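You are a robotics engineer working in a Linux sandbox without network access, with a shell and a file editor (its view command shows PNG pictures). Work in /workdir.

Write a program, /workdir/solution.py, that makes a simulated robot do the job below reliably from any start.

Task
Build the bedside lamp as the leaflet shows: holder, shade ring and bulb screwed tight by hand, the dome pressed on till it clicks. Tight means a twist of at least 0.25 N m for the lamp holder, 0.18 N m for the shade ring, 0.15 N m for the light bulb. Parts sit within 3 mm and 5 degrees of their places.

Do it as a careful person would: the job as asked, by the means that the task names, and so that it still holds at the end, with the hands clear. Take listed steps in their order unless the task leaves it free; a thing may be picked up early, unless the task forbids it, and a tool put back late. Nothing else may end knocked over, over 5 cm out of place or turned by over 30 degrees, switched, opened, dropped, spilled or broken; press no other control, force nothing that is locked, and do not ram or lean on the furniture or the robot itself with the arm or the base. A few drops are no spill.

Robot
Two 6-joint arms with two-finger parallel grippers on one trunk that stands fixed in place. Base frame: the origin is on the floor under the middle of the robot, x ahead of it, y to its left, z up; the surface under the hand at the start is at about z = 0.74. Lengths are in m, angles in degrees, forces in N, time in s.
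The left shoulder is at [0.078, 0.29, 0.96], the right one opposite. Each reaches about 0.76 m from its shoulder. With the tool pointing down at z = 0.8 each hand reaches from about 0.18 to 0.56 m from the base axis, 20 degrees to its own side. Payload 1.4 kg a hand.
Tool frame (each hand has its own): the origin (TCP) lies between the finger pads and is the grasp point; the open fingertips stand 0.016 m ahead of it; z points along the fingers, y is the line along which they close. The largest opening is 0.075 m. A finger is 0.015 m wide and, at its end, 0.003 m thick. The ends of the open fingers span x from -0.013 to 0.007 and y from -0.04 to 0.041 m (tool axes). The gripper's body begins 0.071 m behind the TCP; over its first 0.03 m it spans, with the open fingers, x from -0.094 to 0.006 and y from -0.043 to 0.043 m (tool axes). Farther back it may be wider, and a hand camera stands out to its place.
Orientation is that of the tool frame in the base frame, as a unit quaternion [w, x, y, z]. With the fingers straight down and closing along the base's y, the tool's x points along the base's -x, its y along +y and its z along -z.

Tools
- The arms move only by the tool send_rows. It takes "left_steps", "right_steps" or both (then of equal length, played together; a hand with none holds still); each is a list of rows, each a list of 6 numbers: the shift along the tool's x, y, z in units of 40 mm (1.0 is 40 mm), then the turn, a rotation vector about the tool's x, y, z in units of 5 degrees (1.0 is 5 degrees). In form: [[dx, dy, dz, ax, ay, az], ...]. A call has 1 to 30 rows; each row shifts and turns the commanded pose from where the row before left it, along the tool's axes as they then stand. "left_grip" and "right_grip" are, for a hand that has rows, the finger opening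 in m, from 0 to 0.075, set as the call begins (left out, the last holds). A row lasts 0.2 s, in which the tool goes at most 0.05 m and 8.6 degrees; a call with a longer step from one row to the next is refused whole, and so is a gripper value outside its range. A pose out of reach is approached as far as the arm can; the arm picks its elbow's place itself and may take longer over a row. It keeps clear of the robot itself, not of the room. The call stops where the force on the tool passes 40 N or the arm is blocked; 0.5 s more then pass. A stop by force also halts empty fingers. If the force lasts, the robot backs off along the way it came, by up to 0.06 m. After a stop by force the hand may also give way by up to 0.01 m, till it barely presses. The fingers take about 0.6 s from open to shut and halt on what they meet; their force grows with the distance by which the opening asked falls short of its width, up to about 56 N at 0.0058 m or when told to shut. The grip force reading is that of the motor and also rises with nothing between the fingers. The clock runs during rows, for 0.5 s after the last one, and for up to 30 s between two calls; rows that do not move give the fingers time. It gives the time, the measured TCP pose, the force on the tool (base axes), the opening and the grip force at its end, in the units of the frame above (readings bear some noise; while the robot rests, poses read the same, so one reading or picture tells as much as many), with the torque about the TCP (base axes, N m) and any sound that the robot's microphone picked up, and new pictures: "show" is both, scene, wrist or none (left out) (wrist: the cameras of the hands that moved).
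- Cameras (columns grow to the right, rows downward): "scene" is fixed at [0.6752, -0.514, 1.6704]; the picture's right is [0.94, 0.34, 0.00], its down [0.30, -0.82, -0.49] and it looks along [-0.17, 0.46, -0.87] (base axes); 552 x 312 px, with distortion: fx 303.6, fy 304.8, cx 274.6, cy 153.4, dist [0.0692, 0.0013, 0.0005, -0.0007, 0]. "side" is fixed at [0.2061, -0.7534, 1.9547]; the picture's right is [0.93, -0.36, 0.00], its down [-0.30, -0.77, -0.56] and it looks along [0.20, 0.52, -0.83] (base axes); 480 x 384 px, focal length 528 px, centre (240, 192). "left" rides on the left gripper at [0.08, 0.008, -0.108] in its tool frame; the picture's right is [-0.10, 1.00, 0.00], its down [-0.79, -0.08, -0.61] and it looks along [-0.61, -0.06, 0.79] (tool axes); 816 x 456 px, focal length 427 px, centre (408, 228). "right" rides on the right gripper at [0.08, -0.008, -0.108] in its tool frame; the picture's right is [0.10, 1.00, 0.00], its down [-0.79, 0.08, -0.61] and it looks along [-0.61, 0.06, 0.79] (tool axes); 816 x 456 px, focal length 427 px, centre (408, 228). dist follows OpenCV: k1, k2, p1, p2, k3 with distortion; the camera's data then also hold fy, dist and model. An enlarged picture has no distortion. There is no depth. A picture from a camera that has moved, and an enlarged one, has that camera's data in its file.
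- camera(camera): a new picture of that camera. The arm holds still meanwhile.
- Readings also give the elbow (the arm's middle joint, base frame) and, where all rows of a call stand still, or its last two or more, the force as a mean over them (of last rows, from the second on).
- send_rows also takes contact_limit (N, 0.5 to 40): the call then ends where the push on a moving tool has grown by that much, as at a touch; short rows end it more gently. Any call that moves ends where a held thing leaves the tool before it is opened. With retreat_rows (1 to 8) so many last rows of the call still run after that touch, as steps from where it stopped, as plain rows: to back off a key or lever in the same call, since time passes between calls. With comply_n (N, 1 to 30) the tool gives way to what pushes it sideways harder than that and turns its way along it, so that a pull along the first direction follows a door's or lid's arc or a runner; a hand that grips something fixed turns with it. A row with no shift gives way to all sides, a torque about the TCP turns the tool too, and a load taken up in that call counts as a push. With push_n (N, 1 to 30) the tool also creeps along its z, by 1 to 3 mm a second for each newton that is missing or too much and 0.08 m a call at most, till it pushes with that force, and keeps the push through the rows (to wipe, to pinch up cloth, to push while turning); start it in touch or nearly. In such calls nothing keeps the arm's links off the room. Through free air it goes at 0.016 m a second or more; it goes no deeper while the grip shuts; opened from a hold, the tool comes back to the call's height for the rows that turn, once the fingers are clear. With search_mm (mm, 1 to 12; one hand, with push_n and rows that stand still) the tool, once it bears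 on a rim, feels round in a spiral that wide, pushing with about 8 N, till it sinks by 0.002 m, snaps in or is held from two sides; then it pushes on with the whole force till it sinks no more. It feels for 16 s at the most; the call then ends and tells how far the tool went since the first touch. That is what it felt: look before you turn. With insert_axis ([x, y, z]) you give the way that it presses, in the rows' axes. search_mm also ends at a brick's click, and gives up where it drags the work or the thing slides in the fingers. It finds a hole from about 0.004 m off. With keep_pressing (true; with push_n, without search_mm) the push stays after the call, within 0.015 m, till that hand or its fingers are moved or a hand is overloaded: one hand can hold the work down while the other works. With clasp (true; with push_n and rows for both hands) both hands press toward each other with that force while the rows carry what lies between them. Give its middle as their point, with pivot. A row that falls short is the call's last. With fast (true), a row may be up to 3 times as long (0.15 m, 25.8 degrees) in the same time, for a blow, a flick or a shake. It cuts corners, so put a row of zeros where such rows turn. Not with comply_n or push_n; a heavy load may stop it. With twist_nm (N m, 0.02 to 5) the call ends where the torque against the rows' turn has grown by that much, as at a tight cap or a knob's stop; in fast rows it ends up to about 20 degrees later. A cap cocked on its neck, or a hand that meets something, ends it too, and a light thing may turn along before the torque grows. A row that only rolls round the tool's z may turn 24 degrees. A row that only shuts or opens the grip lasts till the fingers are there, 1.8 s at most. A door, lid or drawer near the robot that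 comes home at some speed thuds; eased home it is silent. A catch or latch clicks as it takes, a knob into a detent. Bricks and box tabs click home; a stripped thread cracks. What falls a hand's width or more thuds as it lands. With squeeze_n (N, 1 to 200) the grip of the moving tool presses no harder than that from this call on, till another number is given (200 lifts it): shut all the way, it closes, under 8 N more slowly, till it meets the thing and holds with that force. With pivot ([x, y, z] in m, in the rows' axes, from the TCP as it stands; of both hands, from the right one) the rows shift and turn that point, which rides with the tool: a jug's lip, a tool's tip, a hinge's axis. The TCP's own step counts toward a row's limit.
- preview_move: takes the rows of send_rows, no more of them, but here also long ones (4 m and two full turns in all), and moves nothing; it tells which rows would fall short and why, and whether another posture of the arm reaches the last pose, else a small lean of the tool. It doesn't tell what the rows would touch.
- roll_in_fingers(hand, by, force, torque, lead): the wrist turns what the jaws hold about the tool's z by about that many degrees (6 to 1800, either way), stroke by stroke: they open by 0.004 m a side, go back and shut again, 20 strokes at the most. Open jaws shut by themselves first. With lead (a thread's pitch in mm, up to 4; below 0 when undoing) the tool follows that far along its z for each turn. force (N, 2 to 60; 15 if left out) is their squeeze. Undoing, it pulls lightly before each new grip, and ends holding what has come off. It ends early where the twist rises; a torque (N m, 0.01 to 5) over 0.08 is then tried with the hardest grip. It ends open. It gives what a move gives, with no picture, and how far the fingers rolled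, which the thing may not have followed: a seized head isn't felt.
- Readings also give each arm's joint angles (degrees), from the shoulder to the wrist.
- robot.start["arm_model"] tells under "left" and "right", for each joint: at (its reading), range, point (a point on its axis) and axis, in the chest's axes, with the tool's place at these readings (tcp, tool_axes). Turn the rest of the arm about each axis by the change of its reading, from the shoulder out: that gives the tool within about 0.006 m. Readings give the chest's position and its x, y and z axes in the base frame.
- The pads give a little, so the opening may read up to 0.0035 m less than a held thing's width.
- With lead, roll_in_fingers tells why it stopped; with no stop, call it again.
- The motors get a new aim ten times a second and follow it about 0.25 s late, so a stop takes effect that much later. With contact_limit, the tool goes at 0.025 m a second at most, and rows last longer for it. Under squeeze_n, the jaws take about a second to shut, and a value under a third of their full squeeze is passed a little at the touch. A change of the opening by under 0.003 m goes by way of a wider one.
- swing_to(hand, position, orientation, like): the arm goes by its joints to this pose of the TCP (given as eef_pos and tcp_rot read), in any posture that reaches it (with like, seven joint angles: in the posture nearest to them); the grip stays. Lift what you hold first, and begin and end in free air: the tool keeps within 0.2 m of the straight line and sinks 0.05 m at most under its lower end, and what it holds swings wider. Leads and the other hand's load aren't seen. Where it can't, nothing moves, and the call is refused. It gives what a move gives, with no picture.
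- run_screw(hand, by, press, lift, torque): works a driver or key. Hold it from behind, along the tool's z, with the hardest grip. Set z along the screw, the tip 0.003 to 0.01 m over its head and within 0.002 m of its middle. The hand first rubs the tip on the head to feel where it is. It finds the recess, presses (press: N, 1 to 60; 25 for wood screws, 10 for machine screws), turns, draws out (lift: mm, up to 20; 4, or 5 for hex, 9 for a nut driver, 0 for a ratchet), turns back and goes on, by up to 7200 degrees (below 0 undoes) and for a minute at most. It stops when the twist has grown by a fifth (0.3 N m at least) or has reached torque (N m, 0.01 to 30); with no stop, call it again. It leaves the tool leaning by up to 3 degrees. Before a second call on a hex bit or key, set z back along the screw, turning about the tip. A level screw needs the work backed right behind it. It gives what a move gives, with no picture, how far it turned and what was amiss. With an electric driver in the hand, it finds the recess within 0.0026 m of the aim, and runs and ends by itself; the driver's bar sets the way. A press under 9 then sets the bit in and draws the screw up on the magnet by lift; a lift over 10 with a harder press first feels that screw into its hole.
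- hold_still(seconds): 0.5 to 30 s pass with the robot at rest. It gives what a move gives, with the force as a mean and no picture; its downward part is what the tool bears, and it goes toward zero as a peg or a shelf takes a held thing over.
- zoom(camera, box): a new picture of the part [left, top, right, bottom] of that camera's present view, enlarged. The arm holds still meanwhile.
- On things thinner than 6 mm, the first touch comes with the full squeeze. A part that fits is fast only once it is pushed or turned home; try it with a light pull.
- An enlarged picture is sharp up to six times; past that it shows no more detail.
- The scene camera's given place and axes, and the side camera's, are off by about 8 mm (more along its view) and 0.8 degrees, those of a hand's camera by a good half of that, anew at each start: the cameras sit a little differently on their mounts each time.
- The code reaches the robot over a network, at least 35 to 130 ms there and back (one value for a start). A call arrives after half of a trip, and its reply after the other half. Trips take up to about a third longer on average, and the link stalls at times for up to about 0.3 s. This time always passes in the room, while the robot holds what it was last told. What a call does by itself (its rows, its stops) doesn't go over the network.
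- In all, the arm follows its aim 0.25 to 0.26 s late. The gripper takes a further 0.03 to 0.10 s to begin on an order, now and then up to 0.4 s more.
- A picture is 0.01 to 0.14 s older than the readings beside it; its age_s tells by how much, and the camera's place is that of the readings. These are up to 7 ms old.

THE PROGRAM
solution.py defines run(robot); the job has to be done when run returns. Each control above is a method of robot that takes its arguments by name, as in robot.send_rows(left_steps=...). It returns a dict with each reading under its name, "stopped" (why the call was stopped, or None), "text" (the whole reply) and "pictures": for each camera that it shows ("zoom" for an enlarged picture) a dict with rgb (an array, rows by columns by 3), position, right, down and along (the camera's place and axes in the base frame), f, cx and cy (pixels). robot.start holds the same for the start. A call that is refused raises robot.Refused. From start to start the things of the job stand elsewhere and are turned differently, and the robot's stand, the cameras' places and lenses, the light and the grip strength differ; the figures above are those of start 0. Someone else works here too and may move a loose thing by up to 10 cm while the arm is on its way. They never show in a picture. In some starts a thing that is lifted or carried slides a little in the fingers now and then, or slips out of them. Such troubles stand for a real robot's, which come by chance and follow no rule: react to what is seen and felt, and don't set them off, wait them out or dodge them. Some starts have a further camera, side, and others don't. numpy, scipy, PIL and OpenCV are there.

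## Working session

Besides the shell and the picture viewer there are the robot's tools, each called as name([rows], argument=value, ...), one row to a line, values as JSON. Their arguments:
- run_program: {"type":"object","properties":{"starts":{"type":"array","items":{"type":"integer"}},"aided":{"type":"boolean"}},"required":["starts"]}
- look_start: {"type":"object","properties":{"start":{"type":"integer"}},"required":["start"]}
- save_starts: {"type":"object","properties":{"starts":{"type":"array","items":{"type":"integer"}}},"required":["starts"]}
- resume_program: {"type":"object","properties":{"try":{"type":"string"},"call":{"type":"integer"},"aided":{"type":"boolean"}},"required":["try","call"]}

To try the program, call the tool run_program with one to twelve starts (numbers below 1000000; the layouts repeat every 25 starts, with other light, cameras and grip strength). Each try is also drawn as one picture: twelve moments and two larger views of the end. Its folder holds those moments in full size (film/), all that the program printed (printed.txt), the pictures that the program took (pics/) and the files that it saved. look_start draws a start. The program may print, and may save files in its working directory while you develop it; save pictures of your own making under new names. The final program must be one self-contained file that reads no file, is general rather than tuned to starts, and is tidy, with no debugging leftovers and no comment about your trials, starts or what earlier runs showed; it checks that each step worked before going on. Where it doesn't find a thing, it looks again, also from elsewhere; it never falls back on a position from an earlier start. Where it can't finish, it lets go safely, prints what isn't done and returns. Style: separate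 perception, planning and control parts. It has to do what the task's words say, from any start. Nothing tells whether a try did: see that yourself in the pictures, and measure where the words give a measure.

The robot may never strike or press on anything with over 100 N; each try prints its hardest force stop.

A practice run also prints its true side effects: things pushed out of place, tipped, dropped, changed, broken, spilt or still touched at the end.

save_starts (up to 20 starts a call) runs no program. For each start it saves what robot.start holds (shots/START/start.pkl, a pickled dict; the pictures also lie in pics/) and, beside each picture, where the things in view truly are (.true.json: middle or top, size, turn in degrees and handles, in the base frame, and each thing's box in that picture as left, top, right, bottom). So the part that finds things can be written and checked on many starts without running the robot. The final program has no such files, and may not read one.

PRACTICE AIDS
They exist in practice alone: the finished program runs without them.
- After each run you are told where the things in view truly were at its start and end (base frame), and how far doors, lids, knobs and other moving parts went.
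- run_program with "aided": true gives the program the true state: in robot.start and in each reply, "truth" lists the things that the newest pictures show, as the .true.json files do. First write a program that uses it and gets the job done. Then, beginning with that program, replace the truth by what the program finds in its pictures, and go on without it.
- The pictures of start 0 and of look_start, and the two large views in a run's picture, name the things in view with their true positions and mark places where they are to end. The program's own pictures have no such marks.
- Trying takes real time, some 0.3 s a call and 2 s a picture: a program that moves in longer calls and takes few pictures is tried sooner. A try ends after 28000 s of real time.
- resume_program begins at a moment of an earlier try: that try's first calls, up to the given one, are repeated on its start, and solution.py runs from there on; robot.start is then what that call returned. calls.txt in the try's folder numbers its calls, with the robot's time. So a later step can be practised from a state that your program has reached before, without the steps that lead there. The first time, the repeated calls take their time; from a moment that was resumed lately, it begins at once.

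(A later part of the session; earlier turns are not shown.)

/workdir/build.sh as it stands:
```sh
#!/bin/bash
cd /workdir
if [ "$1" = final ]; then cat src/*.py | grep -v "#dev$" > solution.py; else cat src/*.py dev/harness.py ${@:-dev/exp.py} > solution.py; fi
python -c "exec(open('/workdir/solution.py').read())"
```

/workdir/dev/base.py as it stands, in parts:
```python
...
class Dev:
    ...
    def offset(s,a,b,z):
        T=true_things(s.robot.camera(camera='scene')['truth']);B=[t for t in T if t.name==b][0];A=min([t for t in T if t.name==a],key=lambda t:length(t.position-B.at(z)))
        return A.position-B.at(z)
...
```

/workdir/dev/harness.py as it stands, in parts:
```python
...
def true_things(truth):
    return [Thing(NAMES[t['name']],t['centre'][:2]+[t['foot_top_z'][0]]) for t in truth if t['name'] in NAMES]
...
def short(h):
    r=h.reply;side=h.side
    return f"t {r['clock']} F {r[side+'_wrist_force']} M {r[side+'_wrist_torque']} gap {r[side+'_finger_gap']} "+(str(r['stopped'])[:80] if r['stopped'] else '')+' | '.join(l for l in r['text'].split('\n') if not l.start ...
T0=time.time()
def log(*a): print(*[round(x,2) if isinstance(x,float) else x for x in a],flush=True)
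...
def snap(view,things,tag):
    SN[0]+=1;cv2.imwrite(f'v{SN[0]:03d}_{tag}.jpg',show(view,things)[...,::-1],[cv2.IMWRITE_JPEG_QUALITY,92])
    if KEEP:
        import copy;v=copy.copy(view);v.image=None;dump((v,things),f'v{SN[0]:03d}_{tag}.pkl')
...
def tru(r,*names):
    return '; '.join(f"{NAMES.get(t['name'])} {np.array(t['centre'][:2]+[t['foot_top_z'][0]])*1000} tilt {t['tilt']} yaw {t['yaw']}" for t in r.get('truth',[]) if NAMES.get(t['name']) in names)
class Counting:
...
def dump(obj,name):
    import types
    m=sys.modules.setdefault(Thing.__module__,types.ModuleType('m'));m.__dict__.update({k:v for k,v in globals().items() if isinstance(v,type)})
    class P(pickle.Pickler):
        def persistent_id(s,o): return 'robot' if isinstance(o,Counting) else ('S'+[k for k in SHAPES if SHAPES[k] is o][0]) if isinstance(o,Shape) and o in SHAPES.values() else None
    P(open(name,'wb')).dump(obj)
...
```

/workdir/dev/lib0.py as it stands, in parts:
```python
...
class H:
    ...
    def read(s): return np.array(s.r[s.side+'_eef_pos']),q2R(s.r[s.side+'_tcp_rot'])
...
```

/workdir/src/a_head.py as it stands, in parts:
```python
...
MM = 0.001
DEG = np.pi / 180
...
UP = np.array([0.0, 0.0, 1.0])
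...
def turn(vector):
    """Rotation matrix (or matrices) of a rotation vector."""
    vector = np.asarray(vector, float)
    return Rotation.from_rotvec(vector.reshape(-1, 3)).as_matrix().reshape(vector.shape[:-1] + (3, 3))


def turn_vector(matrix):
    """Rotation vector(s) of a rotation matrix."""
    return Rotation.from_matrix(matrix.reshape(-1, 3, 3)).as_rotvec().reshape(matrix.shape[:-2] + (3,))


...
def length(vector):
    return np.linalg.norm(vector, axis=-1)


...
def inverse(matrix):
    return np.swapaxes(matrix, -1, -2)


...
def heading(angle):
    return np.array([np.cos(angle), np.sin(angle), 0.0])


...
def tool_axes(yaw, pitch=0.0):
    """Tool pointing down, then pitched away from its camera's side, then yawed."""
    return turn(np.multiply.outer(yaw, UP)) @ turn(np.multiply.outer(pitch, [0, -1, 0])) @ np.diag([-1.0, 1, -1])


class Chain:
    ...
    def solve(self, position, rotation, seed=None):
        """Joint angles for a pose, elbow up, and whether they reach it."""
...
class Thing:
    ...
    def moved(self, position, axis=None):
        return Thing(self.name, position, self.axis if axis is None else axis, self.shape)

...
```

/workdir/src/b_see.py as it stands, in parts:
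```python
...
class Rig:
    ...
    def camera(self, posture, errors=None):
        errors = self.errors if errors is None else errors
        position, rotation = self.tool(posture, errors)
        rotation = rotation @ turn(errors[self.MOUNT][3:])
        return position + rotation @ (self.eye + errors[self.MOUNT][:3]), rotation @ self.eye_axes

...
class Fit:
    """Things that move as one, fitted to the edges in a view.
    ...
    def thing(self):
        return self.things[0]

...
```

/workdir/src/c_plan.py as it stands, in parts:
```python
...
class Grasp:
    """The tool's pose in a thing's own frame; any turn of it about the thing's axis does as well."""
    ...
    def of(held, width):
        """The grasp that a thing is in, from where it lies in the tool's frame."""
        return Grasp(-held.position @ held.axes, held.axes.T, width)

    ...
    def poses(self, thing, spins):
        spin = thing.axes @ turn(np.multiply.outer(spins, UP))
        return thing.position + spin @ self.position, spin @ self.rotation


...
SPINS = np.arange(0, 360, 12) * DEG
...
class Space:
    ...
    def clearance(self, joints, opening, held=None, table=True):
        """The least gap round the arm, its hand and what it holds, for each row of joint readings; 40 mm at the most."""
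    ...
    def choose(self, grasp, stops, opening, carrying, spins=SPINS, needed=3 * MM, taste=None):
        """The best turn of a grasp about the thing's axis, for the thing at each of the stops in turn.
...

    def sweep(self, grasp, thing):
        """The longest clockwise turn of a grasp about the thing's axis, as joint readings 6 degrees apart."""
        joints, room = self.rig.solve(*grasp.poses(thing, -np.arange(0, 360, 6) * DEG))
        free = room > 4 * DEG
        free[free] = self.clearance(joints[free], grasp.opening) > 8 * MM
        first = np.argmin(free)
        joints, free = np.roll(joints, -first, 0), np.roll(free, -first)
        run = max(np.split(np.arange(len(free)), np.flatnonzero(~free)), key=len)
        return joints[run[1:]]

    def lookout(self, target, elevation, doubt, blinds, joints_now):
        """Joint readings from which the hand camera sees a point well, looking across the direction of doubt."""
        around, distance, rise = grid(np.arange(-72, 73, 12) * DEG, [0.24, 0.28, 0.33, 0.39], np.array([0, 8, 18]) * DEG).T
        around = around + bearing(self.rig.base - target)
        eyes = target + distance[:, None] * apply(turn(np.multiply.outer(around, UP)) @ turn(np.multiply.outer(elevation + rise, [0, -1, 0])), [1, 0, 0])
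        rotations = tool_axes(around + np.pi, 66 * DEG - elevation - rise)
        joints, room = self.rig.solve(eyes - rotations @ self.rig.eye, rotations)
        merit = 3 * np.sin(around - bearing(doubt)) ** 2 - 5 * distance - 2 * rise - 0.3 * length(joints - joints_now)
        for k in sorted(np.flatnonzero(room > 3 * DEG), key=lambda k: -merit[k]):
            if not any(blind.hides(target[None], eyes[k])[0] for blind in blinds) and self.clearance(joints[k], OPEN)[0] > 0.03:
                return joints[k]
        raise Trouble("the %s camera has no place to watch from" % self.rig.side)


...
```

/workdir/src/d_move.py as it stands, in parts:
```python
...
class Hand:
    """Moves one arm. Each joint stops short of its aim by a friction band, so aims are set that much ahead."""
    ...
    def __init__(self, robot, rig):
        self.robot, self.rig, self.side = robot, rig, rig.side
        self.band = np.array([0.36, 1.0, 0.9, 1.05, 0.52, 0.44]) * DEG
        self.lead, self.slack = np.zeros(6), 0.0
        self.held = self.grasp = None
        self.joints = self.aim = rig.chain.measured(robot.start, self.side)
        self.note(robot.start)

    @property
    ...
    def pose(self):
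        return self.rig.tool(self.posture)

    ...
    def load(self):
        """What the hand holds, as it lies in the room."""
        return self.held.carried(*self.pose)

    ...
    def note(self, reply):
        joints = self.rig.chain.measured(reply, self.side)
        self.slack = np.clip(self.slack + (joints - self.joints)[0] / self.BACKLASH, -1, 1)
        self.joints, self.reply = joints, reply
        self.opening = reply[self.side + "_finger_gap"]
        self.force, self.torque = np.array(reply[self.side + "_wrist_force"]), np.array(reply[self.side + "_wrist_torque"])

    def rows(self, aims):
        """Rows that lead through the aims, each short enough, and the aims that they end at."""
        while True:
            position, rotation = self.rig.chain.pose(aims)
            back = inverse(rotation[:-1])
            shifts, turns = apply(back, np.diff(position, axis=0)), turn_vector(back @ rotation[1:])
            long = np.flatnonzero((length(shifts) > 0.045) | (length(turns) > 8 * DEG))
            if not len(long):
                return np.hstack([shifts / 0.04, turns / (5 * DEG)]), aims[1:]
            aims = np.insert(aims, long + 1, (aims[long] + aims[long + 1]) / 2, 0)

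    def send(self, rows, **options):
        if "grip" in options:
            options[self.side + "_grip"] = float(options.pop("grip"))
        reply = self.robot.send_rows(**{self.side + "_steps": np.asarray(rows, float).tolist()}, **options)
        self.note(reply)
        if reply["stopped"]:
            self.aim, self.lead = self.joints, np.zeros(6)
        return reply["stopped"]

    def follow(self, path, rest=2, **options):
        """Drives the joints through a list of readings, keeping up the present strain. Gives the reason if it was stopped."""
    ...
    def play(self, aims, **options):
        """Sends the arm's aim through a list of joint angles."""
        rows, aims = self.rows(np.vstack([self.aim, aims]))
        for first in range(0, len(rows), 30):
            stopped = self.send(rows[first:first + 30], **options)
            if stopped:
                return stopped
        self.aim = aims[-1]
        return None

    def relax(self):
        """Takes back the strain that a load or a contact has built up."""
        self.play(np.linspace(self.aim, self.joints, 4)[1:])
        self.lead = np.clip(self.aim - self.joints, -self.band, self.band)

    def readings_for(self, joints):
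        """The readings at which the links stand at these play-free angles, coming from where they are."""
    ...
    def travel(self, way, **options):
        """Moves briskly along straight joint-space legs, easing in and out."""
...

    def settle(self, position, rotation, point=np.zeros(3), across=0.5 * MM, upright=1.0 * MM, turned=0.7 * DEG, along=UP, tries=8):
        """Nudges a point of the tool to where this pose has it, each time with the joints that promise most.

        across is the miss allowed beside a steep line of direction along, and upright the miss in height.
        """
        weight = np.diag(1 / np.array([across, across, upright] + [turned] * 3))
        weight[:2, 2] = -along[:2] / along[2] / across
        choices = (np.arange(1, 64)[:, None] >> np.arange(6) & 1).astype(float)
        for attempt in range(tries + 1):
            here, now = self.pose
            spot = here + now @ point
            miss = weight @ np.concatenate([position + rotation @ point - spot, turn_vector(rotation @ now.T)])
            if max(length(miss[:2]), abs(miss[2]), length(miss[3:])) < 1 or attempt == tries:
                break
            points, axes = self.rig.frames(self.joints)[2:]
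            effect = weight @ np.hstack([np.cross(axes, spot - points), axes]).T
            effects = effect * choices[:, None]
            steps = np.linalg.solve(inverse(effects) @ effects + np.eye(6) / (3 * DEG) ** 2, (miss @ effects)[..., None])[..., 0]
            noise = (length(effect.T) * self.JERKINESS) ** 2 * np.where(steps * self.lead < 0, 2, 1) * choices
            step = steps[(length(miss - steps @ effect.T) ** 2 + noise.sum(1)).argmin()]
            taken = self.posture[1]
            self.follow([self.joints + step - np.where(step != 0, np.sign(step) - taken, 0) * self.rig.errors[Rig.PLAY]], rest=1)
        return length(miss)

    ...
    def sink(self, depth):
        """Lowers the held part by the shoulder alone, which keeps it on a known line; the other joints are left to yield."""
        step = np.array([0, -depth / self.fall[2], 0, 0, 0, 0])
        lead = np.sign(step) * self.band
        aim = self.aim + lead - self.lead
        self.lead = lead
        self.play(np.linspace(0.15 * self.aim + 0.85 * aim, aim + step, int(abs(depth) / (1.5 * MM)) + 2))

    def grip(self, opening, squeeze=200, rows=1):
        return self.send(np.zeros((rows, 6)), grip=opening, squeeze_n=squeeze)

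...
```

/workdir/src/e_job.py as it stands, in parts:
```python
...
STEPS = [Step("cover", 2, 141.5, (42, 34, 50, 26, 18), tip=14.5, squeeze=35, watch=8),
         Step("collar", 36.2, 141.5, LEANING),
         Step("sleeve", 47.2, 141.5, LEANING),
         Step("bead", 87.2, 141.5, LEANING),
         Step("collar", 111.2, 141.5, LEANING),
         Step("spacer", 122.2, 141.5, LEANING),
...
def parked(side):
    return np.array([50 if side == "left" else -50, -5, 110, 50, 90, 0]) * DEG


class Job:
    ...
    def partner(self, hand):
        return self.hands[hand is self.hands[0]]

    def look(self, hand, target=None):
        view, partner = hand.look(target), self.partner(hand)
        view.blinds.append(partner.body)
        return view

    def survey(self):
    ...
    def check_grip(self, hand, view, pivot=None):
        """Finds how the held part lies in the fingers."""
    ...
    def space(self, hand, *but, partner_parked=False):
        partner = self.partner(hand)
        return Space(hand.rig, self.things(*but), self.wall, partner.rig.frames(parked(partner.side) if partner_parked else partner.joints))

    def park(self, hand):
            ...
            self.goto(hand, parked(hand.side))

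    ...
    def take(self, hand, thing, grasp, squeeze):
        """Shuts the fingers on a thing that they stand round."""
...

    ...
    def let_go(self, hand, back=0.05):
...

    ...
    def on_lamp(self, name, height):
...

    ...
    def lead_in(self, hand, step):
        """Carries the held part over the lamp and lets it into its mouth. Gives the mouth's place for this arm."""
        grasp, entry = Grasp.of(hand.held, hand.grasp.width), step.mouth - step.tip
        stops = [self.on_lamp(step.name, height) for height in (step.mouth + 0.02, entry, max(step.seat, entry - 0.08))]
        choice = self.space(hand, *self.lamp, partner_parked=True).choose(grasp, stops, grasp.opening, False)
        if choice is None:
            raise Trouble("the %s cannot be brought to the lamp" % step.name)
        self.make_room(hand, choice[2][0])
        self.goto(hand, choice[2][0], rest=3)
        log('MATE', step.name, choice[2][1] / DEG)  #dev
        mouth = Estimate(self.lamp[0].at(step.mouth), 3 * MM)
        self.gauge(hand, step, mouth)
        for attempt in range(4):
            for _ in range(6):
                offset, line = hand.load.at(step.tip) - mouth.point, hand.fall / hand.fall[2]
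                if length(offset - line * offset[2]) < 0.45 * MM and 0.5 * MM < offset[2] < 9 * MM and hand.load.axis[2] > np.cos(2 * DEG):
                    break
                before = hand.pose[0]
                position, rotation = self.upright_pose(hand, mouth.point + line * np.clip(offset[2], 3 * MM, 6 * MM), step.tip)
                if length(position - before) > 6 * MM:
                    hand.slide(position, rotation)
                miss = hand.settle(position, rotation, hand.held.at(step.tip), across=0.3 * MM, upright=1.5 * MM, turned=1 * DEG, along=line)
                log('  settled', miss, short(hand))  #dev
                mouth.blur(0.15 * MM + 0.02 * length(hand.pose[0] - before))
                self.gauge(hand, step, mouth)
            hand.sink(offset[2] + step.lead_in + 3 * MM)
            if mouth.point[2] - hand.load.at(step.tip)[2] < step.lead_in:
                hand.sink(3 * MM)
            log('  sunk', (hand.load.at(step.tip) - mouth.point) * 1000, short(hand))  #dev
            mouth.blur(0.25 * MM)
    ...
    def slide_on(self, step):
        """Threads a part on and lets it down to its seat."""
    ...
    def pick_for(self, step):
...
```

run_program(starts=[0,1,2])

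```text
start 0: the program ran to its end; ended at 378 s after 71 calls; force stops 0; side effects: none; picture: runs/030_start0/film.png
truly, at the start (base frame, m): lamp foot middle [0.622, 0.121, 0.811], turned 14.0 degrees; foot cover middle [0.36, 0.1, 0.757], turned 83.0 degrees; brass collar middle [0.552, 0.283, 0.745], turned -154.0 degrees; wooden sleeve middle [0.516, 0.233, 0.76], turned 163.0 degrees; green bead middle [0.494, 0.093, 0.752], turned 42.0 degrees; brass collar middle [0.597, 0.344, 0.745], turned -72.0 degrees; dark spacer middle [0.328, -0.015, 0.745], turned 16.0 degrees; lamp shade middle [0.644, -0.146, 0.76], turned -93.0 degrees; lamp holder middle [0.339, -0.125, 0.762], turned -37.0 degrees; shade ring middle [0.494, -0.125, 0.748], turned -123.0 degrees; light bulb middle [0.451, -0.297, 0.778], turned 32.0 degrees; opal dome middle [0.621, -0.361, 0.778], turned 13.0 degrees; bulb stand middle [0.345, -0.22, 0.751], turned -90.0 degrees
truly, at the end (base frame, m): lamp foot middle [0.622, 0.121, 0.811], turned 14.0 degrees; foot cover middle [0.36, 0.1, 0.757], turned 83.0 degrees; brass collar middle [0.552, 0.283, 0.745], turned -154.0 degrees; wooden sleeve middle [0.516, 0.233, 0.76], turned 163.0 degrees; green bead middle [0.494, 0.093, 0.752], turned 42.0 degrees; brass collar middle [0.597, 0.344, 0.745], turned -72.0 degrees; dark spacer middle [0.328, -0.015, 0.745], turned 16.0 degrees; lamp shade middle [0.644, -0.146, 0.76], turned -93.0 degrees; lamp holder middle [0.339, -0.125, 0.762], turned -37.0 degrees; shade ring middle [0.494, -0.125, 0.748], turned -123.0 degrees; light bulb middle [0.451, -0.297, 0.778], turned 32.0 degrees; opal dome middle [0.621, -0.361, 0.778], turned 13.0 degrees; bulb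 stand middle [0.345, -0.22, 0.751], turned -90.0 degrees
1 0.001 per row 0.00023 got [-1.38  2.77 -2.76 -0.01 -0.6  -0.11]
1 0.0015 per row 0.00250 got [-1.85 29.96 -0.5  -0.2  -0.19  0.11]
1 0.003 per row 0.00258 got [ 1.   30.92 -1.62  0.13 -0.28  0.03]
1 0.0035 per row 0.00247 got [-1.49 29.68  0.05 -0.06 -0.09  0.01]
1 0.004 per row 0.00493 got [ 0.87 59.15 -3.14  0.12 -0.82  0.08]

start 1: the program ran to its end; ended at 599 s after 113 calls; force stops 0; side effects: none; picture: runs/030_start1/film.png
truly, at the start (base frame, m): lamp foot middle [0.592, -0.075, 0.811], turned 105.0 degrees; foot cover middle [0.331, 0.02, 0.757], turned 34.0 degrees; brass collar middle [0.564, 0.245, 0.745], turned -131.0 degrees; wooden sleeve middle [0.368, 0.251, 0.76], turned 137.0 degrees; green bead middle [0.467, -0.102, 0.752], turned -67.0 degrees; brass collar middle [0.489, 0.049, 0.745], turned -70.0 degrees; dark spacer middle [0.447, 0.357, 0.745], turned -163.0 degrees; lamp shade middle [0.533, -0.24, 0.76], turned -82.0 degrees; lamp holder middle [0.351, -0.124, 0.762], turned 100.0 degrees; shade ring middle [0.402, -0.244, 0.748], turned -20.0 degrees; light bulb middle [0.299, -0.39, 0.778], turned 53.0 degrees; opal dome middle [0.445, -0.46, 0.778], turned -145.0 degrees; bulb stand middle [0.295, -0.27, 0.751], turned -90.0 degrees
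truly, at the end (base frame, m): lamp foot middle [0.592, -0.075, 0.811], turned 105.0 degrees; foot cover middle [0.331, 0.02, 0.757], turned 34.0 degrees; brass collar middle [0.564, 0.245, 0.745], turned -131.0 degrees; wooden sleeve middle [0.368, 0.251, 0.76], turned 137.0 degrees; green bead middle [0.467, -0.102, 0.752], turned -67.0 degrees; brass collar middle [0.489, 0.049, 0.745], turned -70.0 degrees; dark spacer middle [0.447, 0.357, 0.745], turned -163.0 degrees; lamp shade middle [0.533, -0.24, 0.76], turned -82.0 degrees; lamp holder middle [0.351, -0.124, 0.762], turned 100.0 degrees; shade ring middle [0.402, -0.244, 0.748], turned -20.0 degrees; light bulb middle [0.299, -0.39, 0.778], turned 53.0 degrees; opal dome middle [0.445, -0.46, 0.778], turned -145.0 degrees; bulb stand middle [0.295, -0.27, 0.751], turned -90.0 degrees
5 0.001 per row 0.00222 got [ 1.16 -1.7  -0.48  0.19 -0.19  3.34]
5 0.002 per row 0.00220 got [-2.23 -1.9   0.24  0.21 -0.19  3.31]
5 0.004 per row 0.00430 got [ 0.62  0.08 -0.08  0.05 -0.16  6.44]
5 0.006 per row 0.00638 got [-2.58 -2.55 -0.23  0.52 -0.21  9.57]
5 0.0075 per row 0.00811 got [-0.35 -0.23 -1.4   0.1  -0.25 12.16]
5 0.011 per row 0.01032 got [-2.91 -2.67  0.05  0.81 -0.17 15.48]
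5 0.014 per row 0.01430 got [-1.14 -2.5  -1.07  0.31 -0.26 21.45]
5 0.017 per row 0.01829 got [-4.26 -2.66  0.61  0.95 -0.09 27.43]

start 2: the program ran to its end; ended at 527 s after 99 calls; force stops 0; side effects: none; picture: runs/030_start2/film.png
truly, at the start (base frame, m): lamp foot middle [0.594, -0.022, 0.811], turned 157.0 degrees; foot cover middle [0.331, 0.165, 0.757], turned 114.0 degrees; brass collar middle [0.528, 0.227, 0.745], turned 22.0 degrees; wooden sleeve middle [0.486, 0.173, 0.76], turned -12.0 degrees; green bead middle [0.458, 0.066, 0.752], turned -12.0 degrees; brass collar middle [0.378, 0.377, 0.745], turned 161.0 degrees; dark spacer middle [0.272, -0.02, 0.745], turned 55.0 degrees; lamp shade middle [0.564, -0.201, 0.76], turned 168.0 degrees; lamp holder middle [0.372, -0.111, 0.762], turned -141.0 degrees; shade ring middle [0.271, -0.123, 0.748], turned 176.0 degrees; light bulb middle [0.343, -0.389, 0.778], turned -60.0 degrees; opal dome middle [0.507, -0.436, 0.778], turned 37.0 degrees; bulb stand middle [0.295, -0.27, 0.751], turned -90.0 degrees
truly, at the end (base frame, m): lamp foot middle [0.594, -0.022, 0.811], turned 157.0 degrees; foot cover middle [0.331, 0.165, 0.757], turned 114.0 degrees; brass collar middle [0.528, 0.227, 0.745], turned 22.0 degrees; wooden sleeve middle [0.486, 0.173, 0.76], turned -12.0 degrees; green bead middle [0.458, 0.066, 0.752], turned -12.0 degrees; brass collar middle [0.378, 0.377, 0.745], turned 161.0 degrees; dark spacer middle [0.272, -0.02, 0.745], turned 55.0 degrees; lamp shade middle [0.564, -0.201, 0.76], turned 168.0 degrees; lamp holder middle [0.372, -0.111, 0.762], turned -141.0 degrees; shade ring middle [0.271, -0.123, 0.748], turned 176.0 degrees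; opal dome middle [0.507, -0.436, 0.778], turned 37.0 degrees
4 0.001 per row 0.00215 got [-0.21  0.87 -0.08  0.01  3.22 -0.03]
4 0.002 per row 0.00250 got [ 1.91 -0.18  0.38 -0.18  3.76  0.06]
4 0.004 per row 0.00434 got [ 2.11  0.58 -1.    0.21  6.51 -0.12]
4 0.006 per row 0.00637 got [ 1.16 -0.21 -0.19 -0.15  9.55 -0.08]
4 0.0075 per row 0.00826 got [ 0.09  0.2  -2.11  0.03 12.4  -0.01]
4 0.011 per row 0.01015 got [ 1.35 -1.06 -1.68 -0.16 15.23  0.06]
4 0.014 per row 0.01436 got [ 0.27  0.07 -1.97  0.19 21.55 -0.05]
```

```bash
cd /workdir
python - <<'E'
import re
s=open('src/d_move.py').read()
old=s[s.index('    def rows(self, aims):'):s.index('    def send(self')]
new='''    def rows(self, aims):
        """Rows that lead through the aims. The robot rounds a row to 0.1 mm and 0.01 degrees; the next one makes up for that."""
        aims = np.vstack([self.aim, aims])
        while True:
            goals, axes = self.rig.chain.pose(aims)
            long = np.flatnonzero((length(np.diff(goals, axis=0)) > 0.045) | (length(turn_vector(inverse(axes[:-1]) @ axes[1:])) > 8 * DEG))
            if not len(long):
                break
            aims = np.insert(aims, long + 1, (aims[long] + aims[long + 1]) / 2, 0)
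        (position, rotation), rows = self.command, []
        for goal, wanted in zip(goals[1:], axes[1:]):
            shift, twist = np.round((goal - position) @ rotation, 4), np.round(turn_vector(rotation.T @ wanted) / DEG, 2)
            position, rotation = position + rotation @ shift, rotation @ turn(twist * DEG)
            rows.append([*shift / 0.04, *twist / 5])
        return rows, (position, rotation)

'''
s=s.replace(old,new)
s=s.replace('''            self.aim, self.lead = self.joints, np.zeros(6)
''','''            self.aim, self.lead, self.command = self.joints, np.zeros(6), self.rig.chain.pose(self.joints)
''')
s=s.replace('''        rows, aims = self.rows(np.vstack([self.aim, aims]))
''','''        rows, command = self.rows(aims)
''').replace('''        self.aim = aims[-1]
''','''        self.aim, self.command = aims[-1], command
''').replace('''        self.note(robot.start)
''','''        self.command = rig.chain.pose(self.aim)
        self.note(robot.start)
''')
open('src/d_move.py','w').write(s)
E
cat > dev/exp.py <<'E'
def run(robot):
    import os
    start=int(os.getcwd().split('start')[-1])
    robot=Counting(robot);job=Job(robot);h=job.hands[start%2];out=[];rng=np.random.default_rng(start)
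    job.partner(h).travel([parked(job.partner(h).side)])
    np.set_printoptions(precision=2)
    for R,z,p in((.5,.9,30),(.58,.9,40),(.42,.9,20)):
      q0=h.rig.solve(h.rig.base*[1,1,0]+heading(0)*R+UP*z,tool_axes(0.2,p*DEG))[0];h.travel([q0]);p0,R0=h.pose
      for j in (2,3,1,0,4):
        for size in (.1,.25):
          for sign in (1,-1):
            e=np.eye(6)[j]*sign;D=[]
            h.play([h.aim+e*(h.band+.8*DEG)*k/3 for k in (1,2,3,3)]);D.append((h.aim-h.joints)[j]*sign/DEG)
            for k in range(7):
                q=h.joints;h.play([h.aim+e*size*DEG]);D.append((h.aim-h.joints)[j]*sign/DEG);out.append((R,j,size,sign,h.aim.copy(),h.joints.copy(),h.joints-q))
            if R==.5: print(j+1,size,sign,np.array(D))
            h.play([q0])
    pickle.dump(out,open('out.pkl','wb'))
E
./build.sh
```

```text
(no output)
```

run_program(starts=[0,1])

```text
start 0: the program ran to its end; ended at 493 s after 544 calls; force stops 0; side effects: none; picture: runs/031_start0/film.png
truly, at the start (base frame, m): lamp foot middle [0.622, 0.121, 0.811], turned 14.0 degrees; foot cover middle [0.36, 0.1, 0.757], turned 83.0 degrees; brass collar middle [0.552, 0.283, 0.745], turned -154.0 degrees; wooden sleeve middle [0.516, 0.233, 0.76], turned 163.0 degrees; green bead middle [0.494, 0.093, 0.752], turned 42.0 degrees; brass collar middle [0.597, 0.344, 0.745], turned -72.0 degrees; dark spacer middle [0.328, -0.015, 0.745], turned 16.0 degrees; lamp shade middle [0.644, -0.146, 0.76], turned -93.0 degrees; lamp holder middle [0.339, -0.125, 0.762], turned -37.0 degrees; shade ring middle [0.494, -0.125, 0.748], turned -123.0 degrees; light bulb middle [0.451, -0.297, 0.778], turned 32.0 degrees; opal dome middle [0.621, -0.361, 0.778], turned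 13.0 degrees; bulb stand middle [0.345, -0.22, 0.751], turned -90.0 degrees
truly, at the end (base frame, m): lamp foot middle [0.622, 0.121, 0.811], turned 14.0 degrees; foot cover middle [0.36, 0.1, 0.757], turned 83.0 degrees; brass collar middle [0.552, 0.283, 0.745], turned -154.0 degrees; wooden sleeve middle [0.516, 0.233, 0.76], turned 163.0 degrees; green bead middle [0.494, 0.093, 0.752], turned 42.0 degrees; brass collar middle [0.597, 0.344, 0.745], turned -72.0 degrees; dark spacer middle [0.328, -0.015, 0.745], turned 16.0 degrees; lamp shade middle [0.644, -0.146, 0.76], turned -93.0 degrees; lamp holder middle [0.339, -0.125, 0.762], turned -37.0 degrees; shade ring middle [0.494, -0.125, 0.748], turned -123.0 degrees; light bulb middle [0.451, -0.297, 0.778], turned 32.0 degrees; opal dome middle [0.621, -0.361, 0.778], turned 13.0 degrees; bulb stand middle [0.345, -0.22, 0.751], turned -90.0 degrees; leaflet middle [0.846, 0.04, 0.873], turned -87.0 degrees
3 0.1 1 [ 0.55  0.26  0.3   0.37  0.44 -0.01  0.12  0.2 ]
3 0.1 -1 [1.17 1.01 0.93 0.43 0.53 0.62 0.49 0.44]
3 0.25 1 [1.1  0.93 0.58 0.62 0.79 0.33 0.36 0.61]
3 0.25 -1 [1.42 0.97 0.91 0.51 0.72 0.76 0.82 0.95]
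4 0.1 1 [0.94 1.03 1.11 1.2  1.15 1.14 1.12 0.76]
4 0.1 -1 [1.   1.1  1.19 0.8  0.6  0.76 0.77 0.87]
4 0.25 1 [1.03 0.96 1.03 0.86 1.01 0.84 0.92 1.2 ]
4 0.25 -1 [0.86 1.02 0.76 1.01 0.94 1.12 1.19 1.21]
2 0.1 1 [1.38 1.33 1.44 1.53 1.57 1.56 1.27 1.35]
2 0.1 -1 [1.45 1.53 1.6  1.69 1.78 1.77 1.79 1.88]
2 0.25 1 [1.12 1.33 1.57 1.15 1.33 1.56 1.05 1.29]
2 0.25 -1 [1.58 1.81 2.05 1.55 1.49 1.7  1.88 1.8 ]
1 0.1 1 [0.46 0.55 0.64 0.54 0.48 0.57 0.46 0.49]
1 0.1 -1 [0.61 0.55 0.5  0.56 0.56 0.53 0.52 0.55]
1 0.25 1 [0.39 0.46 0.37 0.41 0.42 0.42 0.5  0.4 ]
1 0.25 -1 [0.48 0.51 0.53 0.53 0.43 0.5  0.58 0.51]
5 0.1 1 [0.7  0.78 0.88 0.97 0.87 0.96 0.86 0.88]
5 0.1 -1 [0.76 0.86 0.65 0.74 0.86 0.63 0.66 0.76]
5 0.25 1 [0.67 0.81 0.87 0.93 0.87 0.94 0.9  0.95]
5 0.25 -1 [0.77 0.74 0.66 0.8  0.76 0.7  0.67 0.71]

start 1: the program ran to its end; ended at 494 s after 544 calls; force stops 0; side effects: none; picture: runs/031_start1/film.png
truly, at the start (base frame, m): lamp foot middle [0.592, -0.075, 0.811], turned 105.0 degrees; foot cover middle [0.331, 0.02, 0.757], turned 34.0 degrees; brass collar middle [0.564, 0.245, 0.745], turned -131.0 degrees; wooden sleeve middle [0.368, 0.251, 0.76], turned 137.0 degrees; green bead middle [0.467, -0.102, 0.752], turned -67.0 degrees; brass collar middle [0.489, 0.049, 0.745], turned -70.0 degrees; dark spacer middle [0.447, 0.357, 0.745], turned -163.0 degrees; lamp shade middle [0.533, -0.24, 0.76], turned -82.0 degrees; lamp holder middle [0.351, -0.124, 0.762], turned 100.0 degrees; shade ring middle [0.402, -0.244, 0.748], turned -20.0 degrees; light bulb middle [0.299, -0.39, 0.778], turned 53.0 degrees; opal dome middle [0.445, -0.46, 0.778], turned -145.0 degrees; bulb stand middle [0.295, -0.27, 0.751], turned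 -90.0 degrees
truly, at the end (base frame, m): lamp foot middle [0.592, -0.075, 0.811], turned 105.0 degrees; foot cover middle [0.331, 0.02, 0.757], turned 34.0 degrees; brass collar middle [0.564, 0.245, 0.745], turned -131.0 degrees; wooden sleeve middle [0.368, 0.251, 0.76], turned 137.0 degrees; green bead middle [0.467, -0.102, 0.752], turned -67.0 degrees; brass collar middle [0.489, 0.049, 0.745], turned -70.0 degrees; dark spacer middle [0.447, 0.357, 0.745], turned -163.0 degrees; lamp shade middle [0.533, -0.24, 0.76], turned -82.0 degrees; lamp holder middle [0.351, -0.124, 0.762], turned 100.0 degrees; shade ring middle [0.402, -0.244, 0.748], turned -20.0 degrees; light bulb middle [0.299, -0.39, 0.778], turned 53.0 degrees; opal dome middle [0.445, -0.46, 0.778], turned -145.0 degrees; bulb stand middle [0.295, -0.27, 0.751], turned -90.0 degrees; leaflet middle [0.799, -0.03, 0.873], turned -92.0 degrees
3 0.1 1 [0.47 0.35 0.36 0.43 0.27 0.36 0.48 0.58]
3 0.1 -1 [0.98 1.07 0.71 0.8  0.87 0.89 0.5  0.6 ]
3 0.25 1 [0.82 0.98 0.42 0.45 0.61 0.77 1.01 0.88]
3 0.25 -1 [1.1  1.33 0.87 0.95 1.   1.17 1.2  0.86]
4 0.1 1 [0.61 0.71 0.8  0.92 1.02 1.07 1.01 1.11]
4 0.1 -1 [0.88 0.98 1.08 0.37 0.48 0.58 0.68 0.78]
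4 0.25 1 [1.1  1.06 0.91 0.69 0.93 0.77 0.62 0.83]
4 0.25 -1 [1.2  1.23 1.06 1.12 0.97 1.1  0.92 1.07]
2 0.1 1 [1.21 1.31 1.37 1.44 1.49 1.25 1.26 1.25]
2 0.1 -1 [1.61 1.69 1.76 1.86 1.72 1.59 1.38 1.38]
2 0.25 1 [1.3  1.47 1.56 1.7  1.54 1.78 0.95 1.22]
2 0.25 -1 [1.19 1.43 1.65 1.64 1.84 1.95 2.01 1.58]
1 0.1 1 [0.44 0.53 0.49 0.49 0.43 0.51 0.49 0.55]
1 0.1 -1 [0.42 0.48 0.51 0.58 0.57 0.49 0.41 0.37]
1 0.25 1 [0.5  0.5  0.55 0.61 0.28 0.42 0.39 0.49]
1 0.25 -1 [0.01 0.12 0.33 0.29 0.42 0.34 0.37 0.44]
5 0.1 1 [0.68 0.66 0.67 0.74 0.84 0.48 0.58 0.67]
5 0.1 -1 [0.59 0.69 0.77 0.59 0.69 0.78 0.68 0.7 ]
5 0.25 1 [0.47 0.69 0.57 0.61 0.87 0.44 0.58 0.8 ]
5 0.25 -1 [0.76 0.76 0.68 0.72 0.75 0.82 0.76 0.7 ]
```

```bash
cd /workdir; python - <<'E'
s=open('src/c_plan.py').read()
old=s[s.index('    def sweep(self'):s.index('    def lookout(')]
new='''    def sweep(self, grasp, stops):
        """The longest clockwise turn of a grasp about a thing's axis that is free at all stops, as spins 6 degrees apart."""
        spins = -np.arange(0, 360, 6) * DEG
        free = np.ones(len(spins), bool)
        for stop in stops:
            joints, room = self.rig.solve(*grasp.poses(stop, spins))
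            free &= room > 5 * DEG
            free[free] = self.clearance(joints[free], grasp.opening) > 6 * MM
        first = np.argmin(free)
        run = max(np.split(np.arange(len(free)), np.flatnonzero(~np.roll(free, -first))), key=len)
        return spins[first] - run[1:] * 6 * DEG

'''
s=s.replace(old,new)
open('src/c_plan.py','w').write(s)
s=open('src/d_move.py').read()
s=s.replace('''    def settle(self''','''    def orbit(self, centre, angle, pace, rise=0.0, **options):
        """Turns the tool about an upright line, a pace per row, while it rises by so much."""
        here, now = self.pose
        share = np.linspace(0, 1, int(abs(angle) / pace) + 2)[1:, None]
        spin = turn(share * angle * UP)
        joints, room = self.rig.solve(centre + spin @ (here - centre) + share * rise * UP, spin @ now)
        reachable = np.cumprod(room > 1 * DEG) > 0
        return self.follow(self.readings_for(joints[reachable]), **options) if reachable.any() else None

    def settle(self''')
open('src/d_move.py','w').write(s)
s=open('src/e_job.py').read()
s=s.replace('''        choice = self.space(hand, *self.lamp, partner_parked=True).choose(grasp, stops, grasp.opening, False)
''','''        space = self.space(hand, *self.lamp, partner_parked=True)
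        choice = space.choose(grasp, stops, grasp.opening, False, space.sweep(grasp, stops)[:2] if step.twist else SPINS)
''')
s=s.replace("line * offset[2]) < 0.45 * MM and","line * offset[2]) < 0.8 * MM and").replace("across=0.3 * MM, upright=1.5 * MM, turned=1 * DEG, along=line)","across=0.5 * MM, upright=2 * MM, turned=1.3 * DEG, along=line, tries=6)")
open('src/e_job.py','w').write(s)
E
cat > dev/exp.py <<'E'
Job.first_look=lambda s:true_things(s.robot.start['truth'])
def T(job,*names):
    job.robot.camera(camera='scene');return tru(job.robot.last,*names)
def screw(job,step,turns=8):
    hand=job.pick_for(step)
    mouth=job.lead_in(hand,step)
    job.park(job.partner(hand))
    log('IN',T(job,'foot',step.name))
    total=0
    while total<turns*2*np.pi:
        grasp=Grasp.of(hand.held,hand.grasp.width);load=hand.load
        spins=job.space(hand,*job.lamp).sweep(grasp,[load.moved(load.position,UP)])
        now=turn_vector(hand.pose[1]@grasp.rotation.T)[2]
        angle=(now-spins[-1])%(2*np.pi);centre=load.middle
        log('stroke',angle/DEG,len(spins)*6,'z',load.position[2]*1000)
        n=int(angle/(30*DEG))+1;st=None;done=0
        for k in range(n):
            st=hand.orbit(centre,-angle/n,5*DEG,-0.1*MM,twist_nm=0.15);done+=angle/n
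            log('   ',hand.sag/DEG,(hand.load.position-load.position)*1000,short(hand))
            if st: break
        total+=done
        log('  end',total/DEG,T(job,'foot',step.name))
        if st:
            for k in range(24):
                R0=hand.pose[1];hand.orbit(centre,-.7*DEG,1*DEG,rest=2)
                log('   tight',np.round(turn_vector(hand.pose[1]@R0.T)[2]/DEG,2),hand.sag/DEG,short(hand),T(job,'foot',step.name) if k%4==3 else '')
            break
        hand.relax();load=hand.load;held=hand.held
        hand.grip(hand.grasp.opening,rows=2)
        hand.orbit(centre,(len(spins)-2)*6*DEG,7*DEG,rest=3)
        view=job.look(hand)
        fit=Fit(view,[load.moved(load.position,UP)],2*MM,job.lamp)
        snap(view,[fit.thing],step.name+'_regrip')
        log('  regrip',(fit.thing.position-load.position)*1000,round(fit.support,2),T(job,'foot',step.name))
        now=turn_vector(hand.pose[1]@hand.grasp.rotation.T)[2]
        position,rotation=hand.grasp.poses(fit.thing,now)
        hand.settle(position,rotation,across=1*MM,upright=1*MM,turned=1.2*DEG,tries=4)
        job.take(hand,fit.thing,hand.grasp,step.squeeze)
        job.check_grip(hand,job.look(hand))
        hand.sink(2*MM)
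    hand.relax();job.let_go(hand);job.lamp.append(job.on_lamp(step.name,step.seat))
    log('DONE',T(job,'foot',step.name))
def run(robot):
    import os
    start=int(os.getcwd().split('start')[-1])
    robot=Counting(robot);job=Job(robot)
    try:
        job.survey()
        if start!=14:
            for step in STEPS[:6]: job.slide_on(step)
        screw(job,STEPS[6])
    finally: log('real',time.time()-T0,'cpu',time.process_time(),robot.spent)
E
./build.sh
```

```text
(no output)
```

run_program(starts=[14,23], aided=true)

```text
start 14: the program crashed; ended at 99 s after 38 calls; force stops 0; side effects: lamp holder is still touched; picture: runs/032_start14/film.png
truly, at the start (base frame, m): lamp foot middle [0.457, -0.085, 0.811], turned -91.0 degrees; foot cover middle [0.304, -0.103, 0.757], turned 96.0 degrees; brass collar middle [0.29, 0.302, 0.745], turned 76.0 degrees; wooden sleeve middle [0.462, 0.179, 0.76], turned -82.0 degrees; green bead middle [0.583, -0.153, 0.752], turned 111.0 degrees; brass collar middle [0.511, 0.118, 0.745], turned 139.0 degrees; dark spacer middle [0.568, 0.221, 0.745], turned -59.0 degrees; lamp shade middle [0.565, -0.341, 0.76], turned -139.0 degrees; lamp holder middle [0.318, -0.218, 0.762], turned -82.0 degrees; shade ring middle [0.399, -0.233, 0.748], turned 180.0 degrees; light bulb middle [0.287, -0.3, 0.783], turned -115.0 degrees; opal dome middle [0.37, -0.527, 0.778], turned -6.0 degrees; bulb stand middle [0.287, -0.3, 0.751], turned -115.0 degrees
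truly, at the end (base frame, m): lamp foot middle [0.457, -0.085, 0.811], turned -91.0 degrees; foot cover middle [0.304, -0.103, 0.757], turned 96.0 degrees; brass collar middle [0.29, 0.302, 0.745], turned 76.0 degrees; wooden sleeve middle [0.462, 0.179, 0.76], turned -82.0 degrees; green bead middle [0.583, -0.153, 0.752], turned 111.0 degrees; brass collar middle [0.511, 0.118, 0.745], turned 139.0 degrees; dark spacer middle [0.568, 0.221, 0.745], turned -59.0 degrees; lamp shade middle [0.565, -0.341, 0.76], turned -139.0 degrees; lamp holder middle [0.317, -0.221, 0.799], turned -82.0 degrees; shade ring middle [0.399, -0.233, 0.748], turned 180.0 degrees; light bulb middle [0.287, -0.3, 0.783], turned -115.0 degrees; opal dome middle [0.37, -0.527, 0.778], turned -6.0 degrees; bulb stand middle [0.287, -0.3, 0.751], turned -115.0 degrees
left fingers 0.89 [ 0.1 -0.1  0.  -3.1 -0.7 -0.7] [-5.5  1.   2.8  0.1  0.7 -0.4]
right fingers 0.94 [-0.   0.5 -0.2  0.3 -1.6  1.5] [ 6.7 -5.4  2.6  4.2  0.7 -6.4]
PICK holder left cost 0.0 q [62.8 57.  59.2 37.1 91.9  3.1] local [ 4.6 -6.2 -0. ] sup 0.57 322
  at [-0.   0.3  0.3] t 90.9 F [-2.9, 6.0, 0.8] M [-0.03, 0.02, 0.0] gap 0.0593 
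  up [-1.  -2.8 37.4] strain [ 0.1 -1.  -0.  -0.3  0.3  0.1] t 98.4 F [0.6, -1.2, -2.7] M [-0.02, -0.04, -0.01] gap 0.0448 
real 70.91 cpu 21.81 {'send_rows': array([24. , 38.8]), 'camera': array([14. , 10.4])}
Traceback (most recent call last):
  File "solution.py", line 1551, in run
    screw(job,STEPS[6])
    ~~~~~^^^^^^^^^^^^^^
  File "solution.py", line 1505, in screw
    hand=job.pick_for(step)
  File "solution.py", line 1448, in pick_for
    return self.pick([thing for thing in self.loose if thing.name == step.name], step, stops)
           ~~~~~~~~~^^^^^^^^^^^^^^^^^^^^^^^^^^^^^^^^^^^^^^^^^^^^^^^^^^^^^^^^^^^^^^^^^^^^^^^^^
  File "solution.py", line 1336, in pick
    self.check_grip(hand, self.look(hand))
    ~~~~~~~~~~~~~~~^^^^^^^^^^^^^^^^^^^^^^^
  File "solution.py", line 1247, in check_grip
    raise Trouble("the %s is not in the fingers" % hand.held.name)
<run_path>.Trouble: the holder is not in the fingers

start 23: the program crashed; ended at 189 s after 96 calls; force stops 0; side effects: lamp cover is still touched; picture: runs/032_start23/film.png
truly, at the start (base frame, m): lamp foot middle [0.472, 0.013, 0.811], turned 164.0 degrees; foot cover middle [0.556, 0.296, 0.757], turned 42.0 degrees; brass collar middle [0.368, 0.18, 0.745], turned 24.0 degrees; wooden sleeve middle [0.63, 0.16, 0.76], turned 84.0 degrees; green bead middle [0.332, 0.319, 0.752], turned 119.0 degrees; brass collar middle [0.608, 0.083, 0.745], turned -1.0 degrees; dark spacer middle [0.35, -0.025, 0.745], turned -87.0 degrees; lamp shade middle [0.61, -0.248, 0.76], turned -179.0 degrees; lamp holder middle [0.361, -0.181, 0.762], turned 171.0 degrees; shade ring middle [0.468, -0.161, 0.748], turned -76.0 degrees; light bulb middle [0.342, -0.338, 0.778], turned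 50.0 degrees; opal dome middle [0.506, -0.465, 0.778], turned 161.0 degrees; bulb stand middle [0.38, -0.311, 0.751], turned -71.0 degrees
truly, at the end (base frame, m): lamp foot middle [0.472, 0.013, 0.811], turned 164.0 degrees; foot cover middle [0.473, 0.013, 0.888], turned 8.0 degrees; brass collar middle [0.368, 0.18, 0.745], turned 24.0 degrees; wooden sleeve middle [0.63, 0.16, 0.76], turned 84.0 degrees; green bead middle [0.332, 0.319, 0.752], turned 119.0 degrees; brass collar middle [0.608, 0.083, 0.745], turned -1.0 degrees; dark spacer middle [0.35, -0.025, 0.745], turned -87.0 degrees; lamp shade middle [0.61, -0.248, 0.76], turned -179.0 degrees; lamp holder middle [0.361, -0.181, 0.762], turned 171.0 degrees; shade ring middle [0.468, -0.161, 0.748], turned -76.0 degrees; light bulb middle [0.342, -0.338, 0.778], turned 50.0 degrees; opal dome middle [0.506, -0.465, 0.778], turned 161.0 degrees; bulb stand middle [0.38, -0.311, 0.751], turned -71.0 degrees; leaflet middle [0.832, -0.153, 0.873], turned -85.0 degrees
[ 0.  0. -0.] sup 0.97 265 gap 24.8
    view own [-0.9  0.8 -2.3] sup 0.97 265 0.0 0 tilt [1.3 0.3] => [-0.9  0.8 -2.3] +- [0.5 0.3 0.6] true [ 0.  1. -2.]
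    view obs [-0.7  0.4 -2.3] sup 0.78 199 1.0 14 tilt [ 1.2 -0.5] => [-0.8  0.5 -2.3] +- [0.5 0.2 0.6] true [ 0.  1. -2.]
    view obs [-0.8  0.5 -2.3] sup 0.78 224 0.0 0 tilt [ 1.2 -0.3] => [-0.8  0.5 -2.3] +- [0.5 0.2 0.6] true [ 0.  0. -3.]
    view obs [-0.4  0.4 -2.3] sup 0.76 223 1.0 9 tilt [ 1.2 -0.3] => [-0.5  0.6 -2.3] +- [0.2 0.2 0.5] true [ 0.  0. -3.]
  sunk [-0.3 -0.2 -2.4] t 172.1 F [-2.8, 0.7, -1.2] M [0.01, 0.01, -0.04] gap 0.0248 
  inhand [-0. -0. -0.] [ 0. -0. -0.] sup 0.97 266 gap 24.8
    view own [-0.4 -0.2 -2.4] sup 0.97 266 0.0 0 tilt [1.3 0.4] => [-0.4 -0.2 -2.4] +- [0.3 0.3 0.6] true [ 0.  0. -2.]
    view obs [-0.2 -0.3 -2.4] sup 0.77 221 1.0 10 tilt [ 1.1 -0.3] => [-0.2 -0.2 -2.4] +- [0.2 0.3 0.5] true [ 0.  0. -3.]
  settled 1.28 t 175.9 F [1.7, -1.2, -2.6] M [0.0, 0.03, -0.01] gap 0.0248 
  inhand [-0.  0.  0.] [-0. -0.  0.] sup 0.96 265 gap 24.8
    view own [ 0.9 -0.3  2.7] sup 0.96 265 0.0 0 tilt [0.8 0.8] => [ 0.9 -0.3  2.7] +- [0.3 0.4 0.6] true [1. 0. 3.]
    view obs [ 0.6 -0.6  2.7] sup 0.79 212 1.0 12 tilt [0.6 0.2] => [ 0.7 -0.4  2.6] +- [0.2 0.4 0.5] true [1. 0. 4.]
  sunk [ 0.2 -0.6  1.1] t 179.8 F [-1.9, 1.9, -0.7] M [0.0, 0.0, 0.0] gap 0.0248 
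  inhand [-0.  0. -0.] [-0. -0.  0.] sup 0.97 265 gap 24.8
    view own [ 0.2 -0.6  1.1] sup 0.97 265 0.0 0 tilt [1.  0.7] => [ 0.2 -0.6  1.1] +- [0.3 0.5 0.6] true [1. 0. 1.]
    view obs [ 0.4 -0.8  1.1] sup 0.82 218 1.0 11 tilt [0.7 0.1] => [ 0.3 -0.6  1. ] +- [0.2 0.4 0.5] true [1. 0. 1.]
    view obs [ 0.3 -0.4  1. ] sup 0.77 220 1.0 14 tilt [1.2 0.1] => [ 0.3 -0.5  1. ] +- [0.2 0.2 0.5] true [1. 0. 1.]
real 144.13 cpu 22.47 {'send_rows': array([59. , 96.3]), 'camera': array([23. , 16.6]), 'zoom': array([14. ,  9.3])}
Traceback (most recent call last):
  File "solution.py", line 1550, in run
    for step in STEPS[:6]: job.slide_on(step)
                           ~~~~~~~~~~~~^^^^^^
  File "solution.py", line 1427, in slide_on
    mouth = self.lead_in(hand, step)
  File "solution.py", line 1422, in lead_in
    raise Trouble("the %s did not go on" % step.name)
<run_path>.Trouble: the cover did not go on
```

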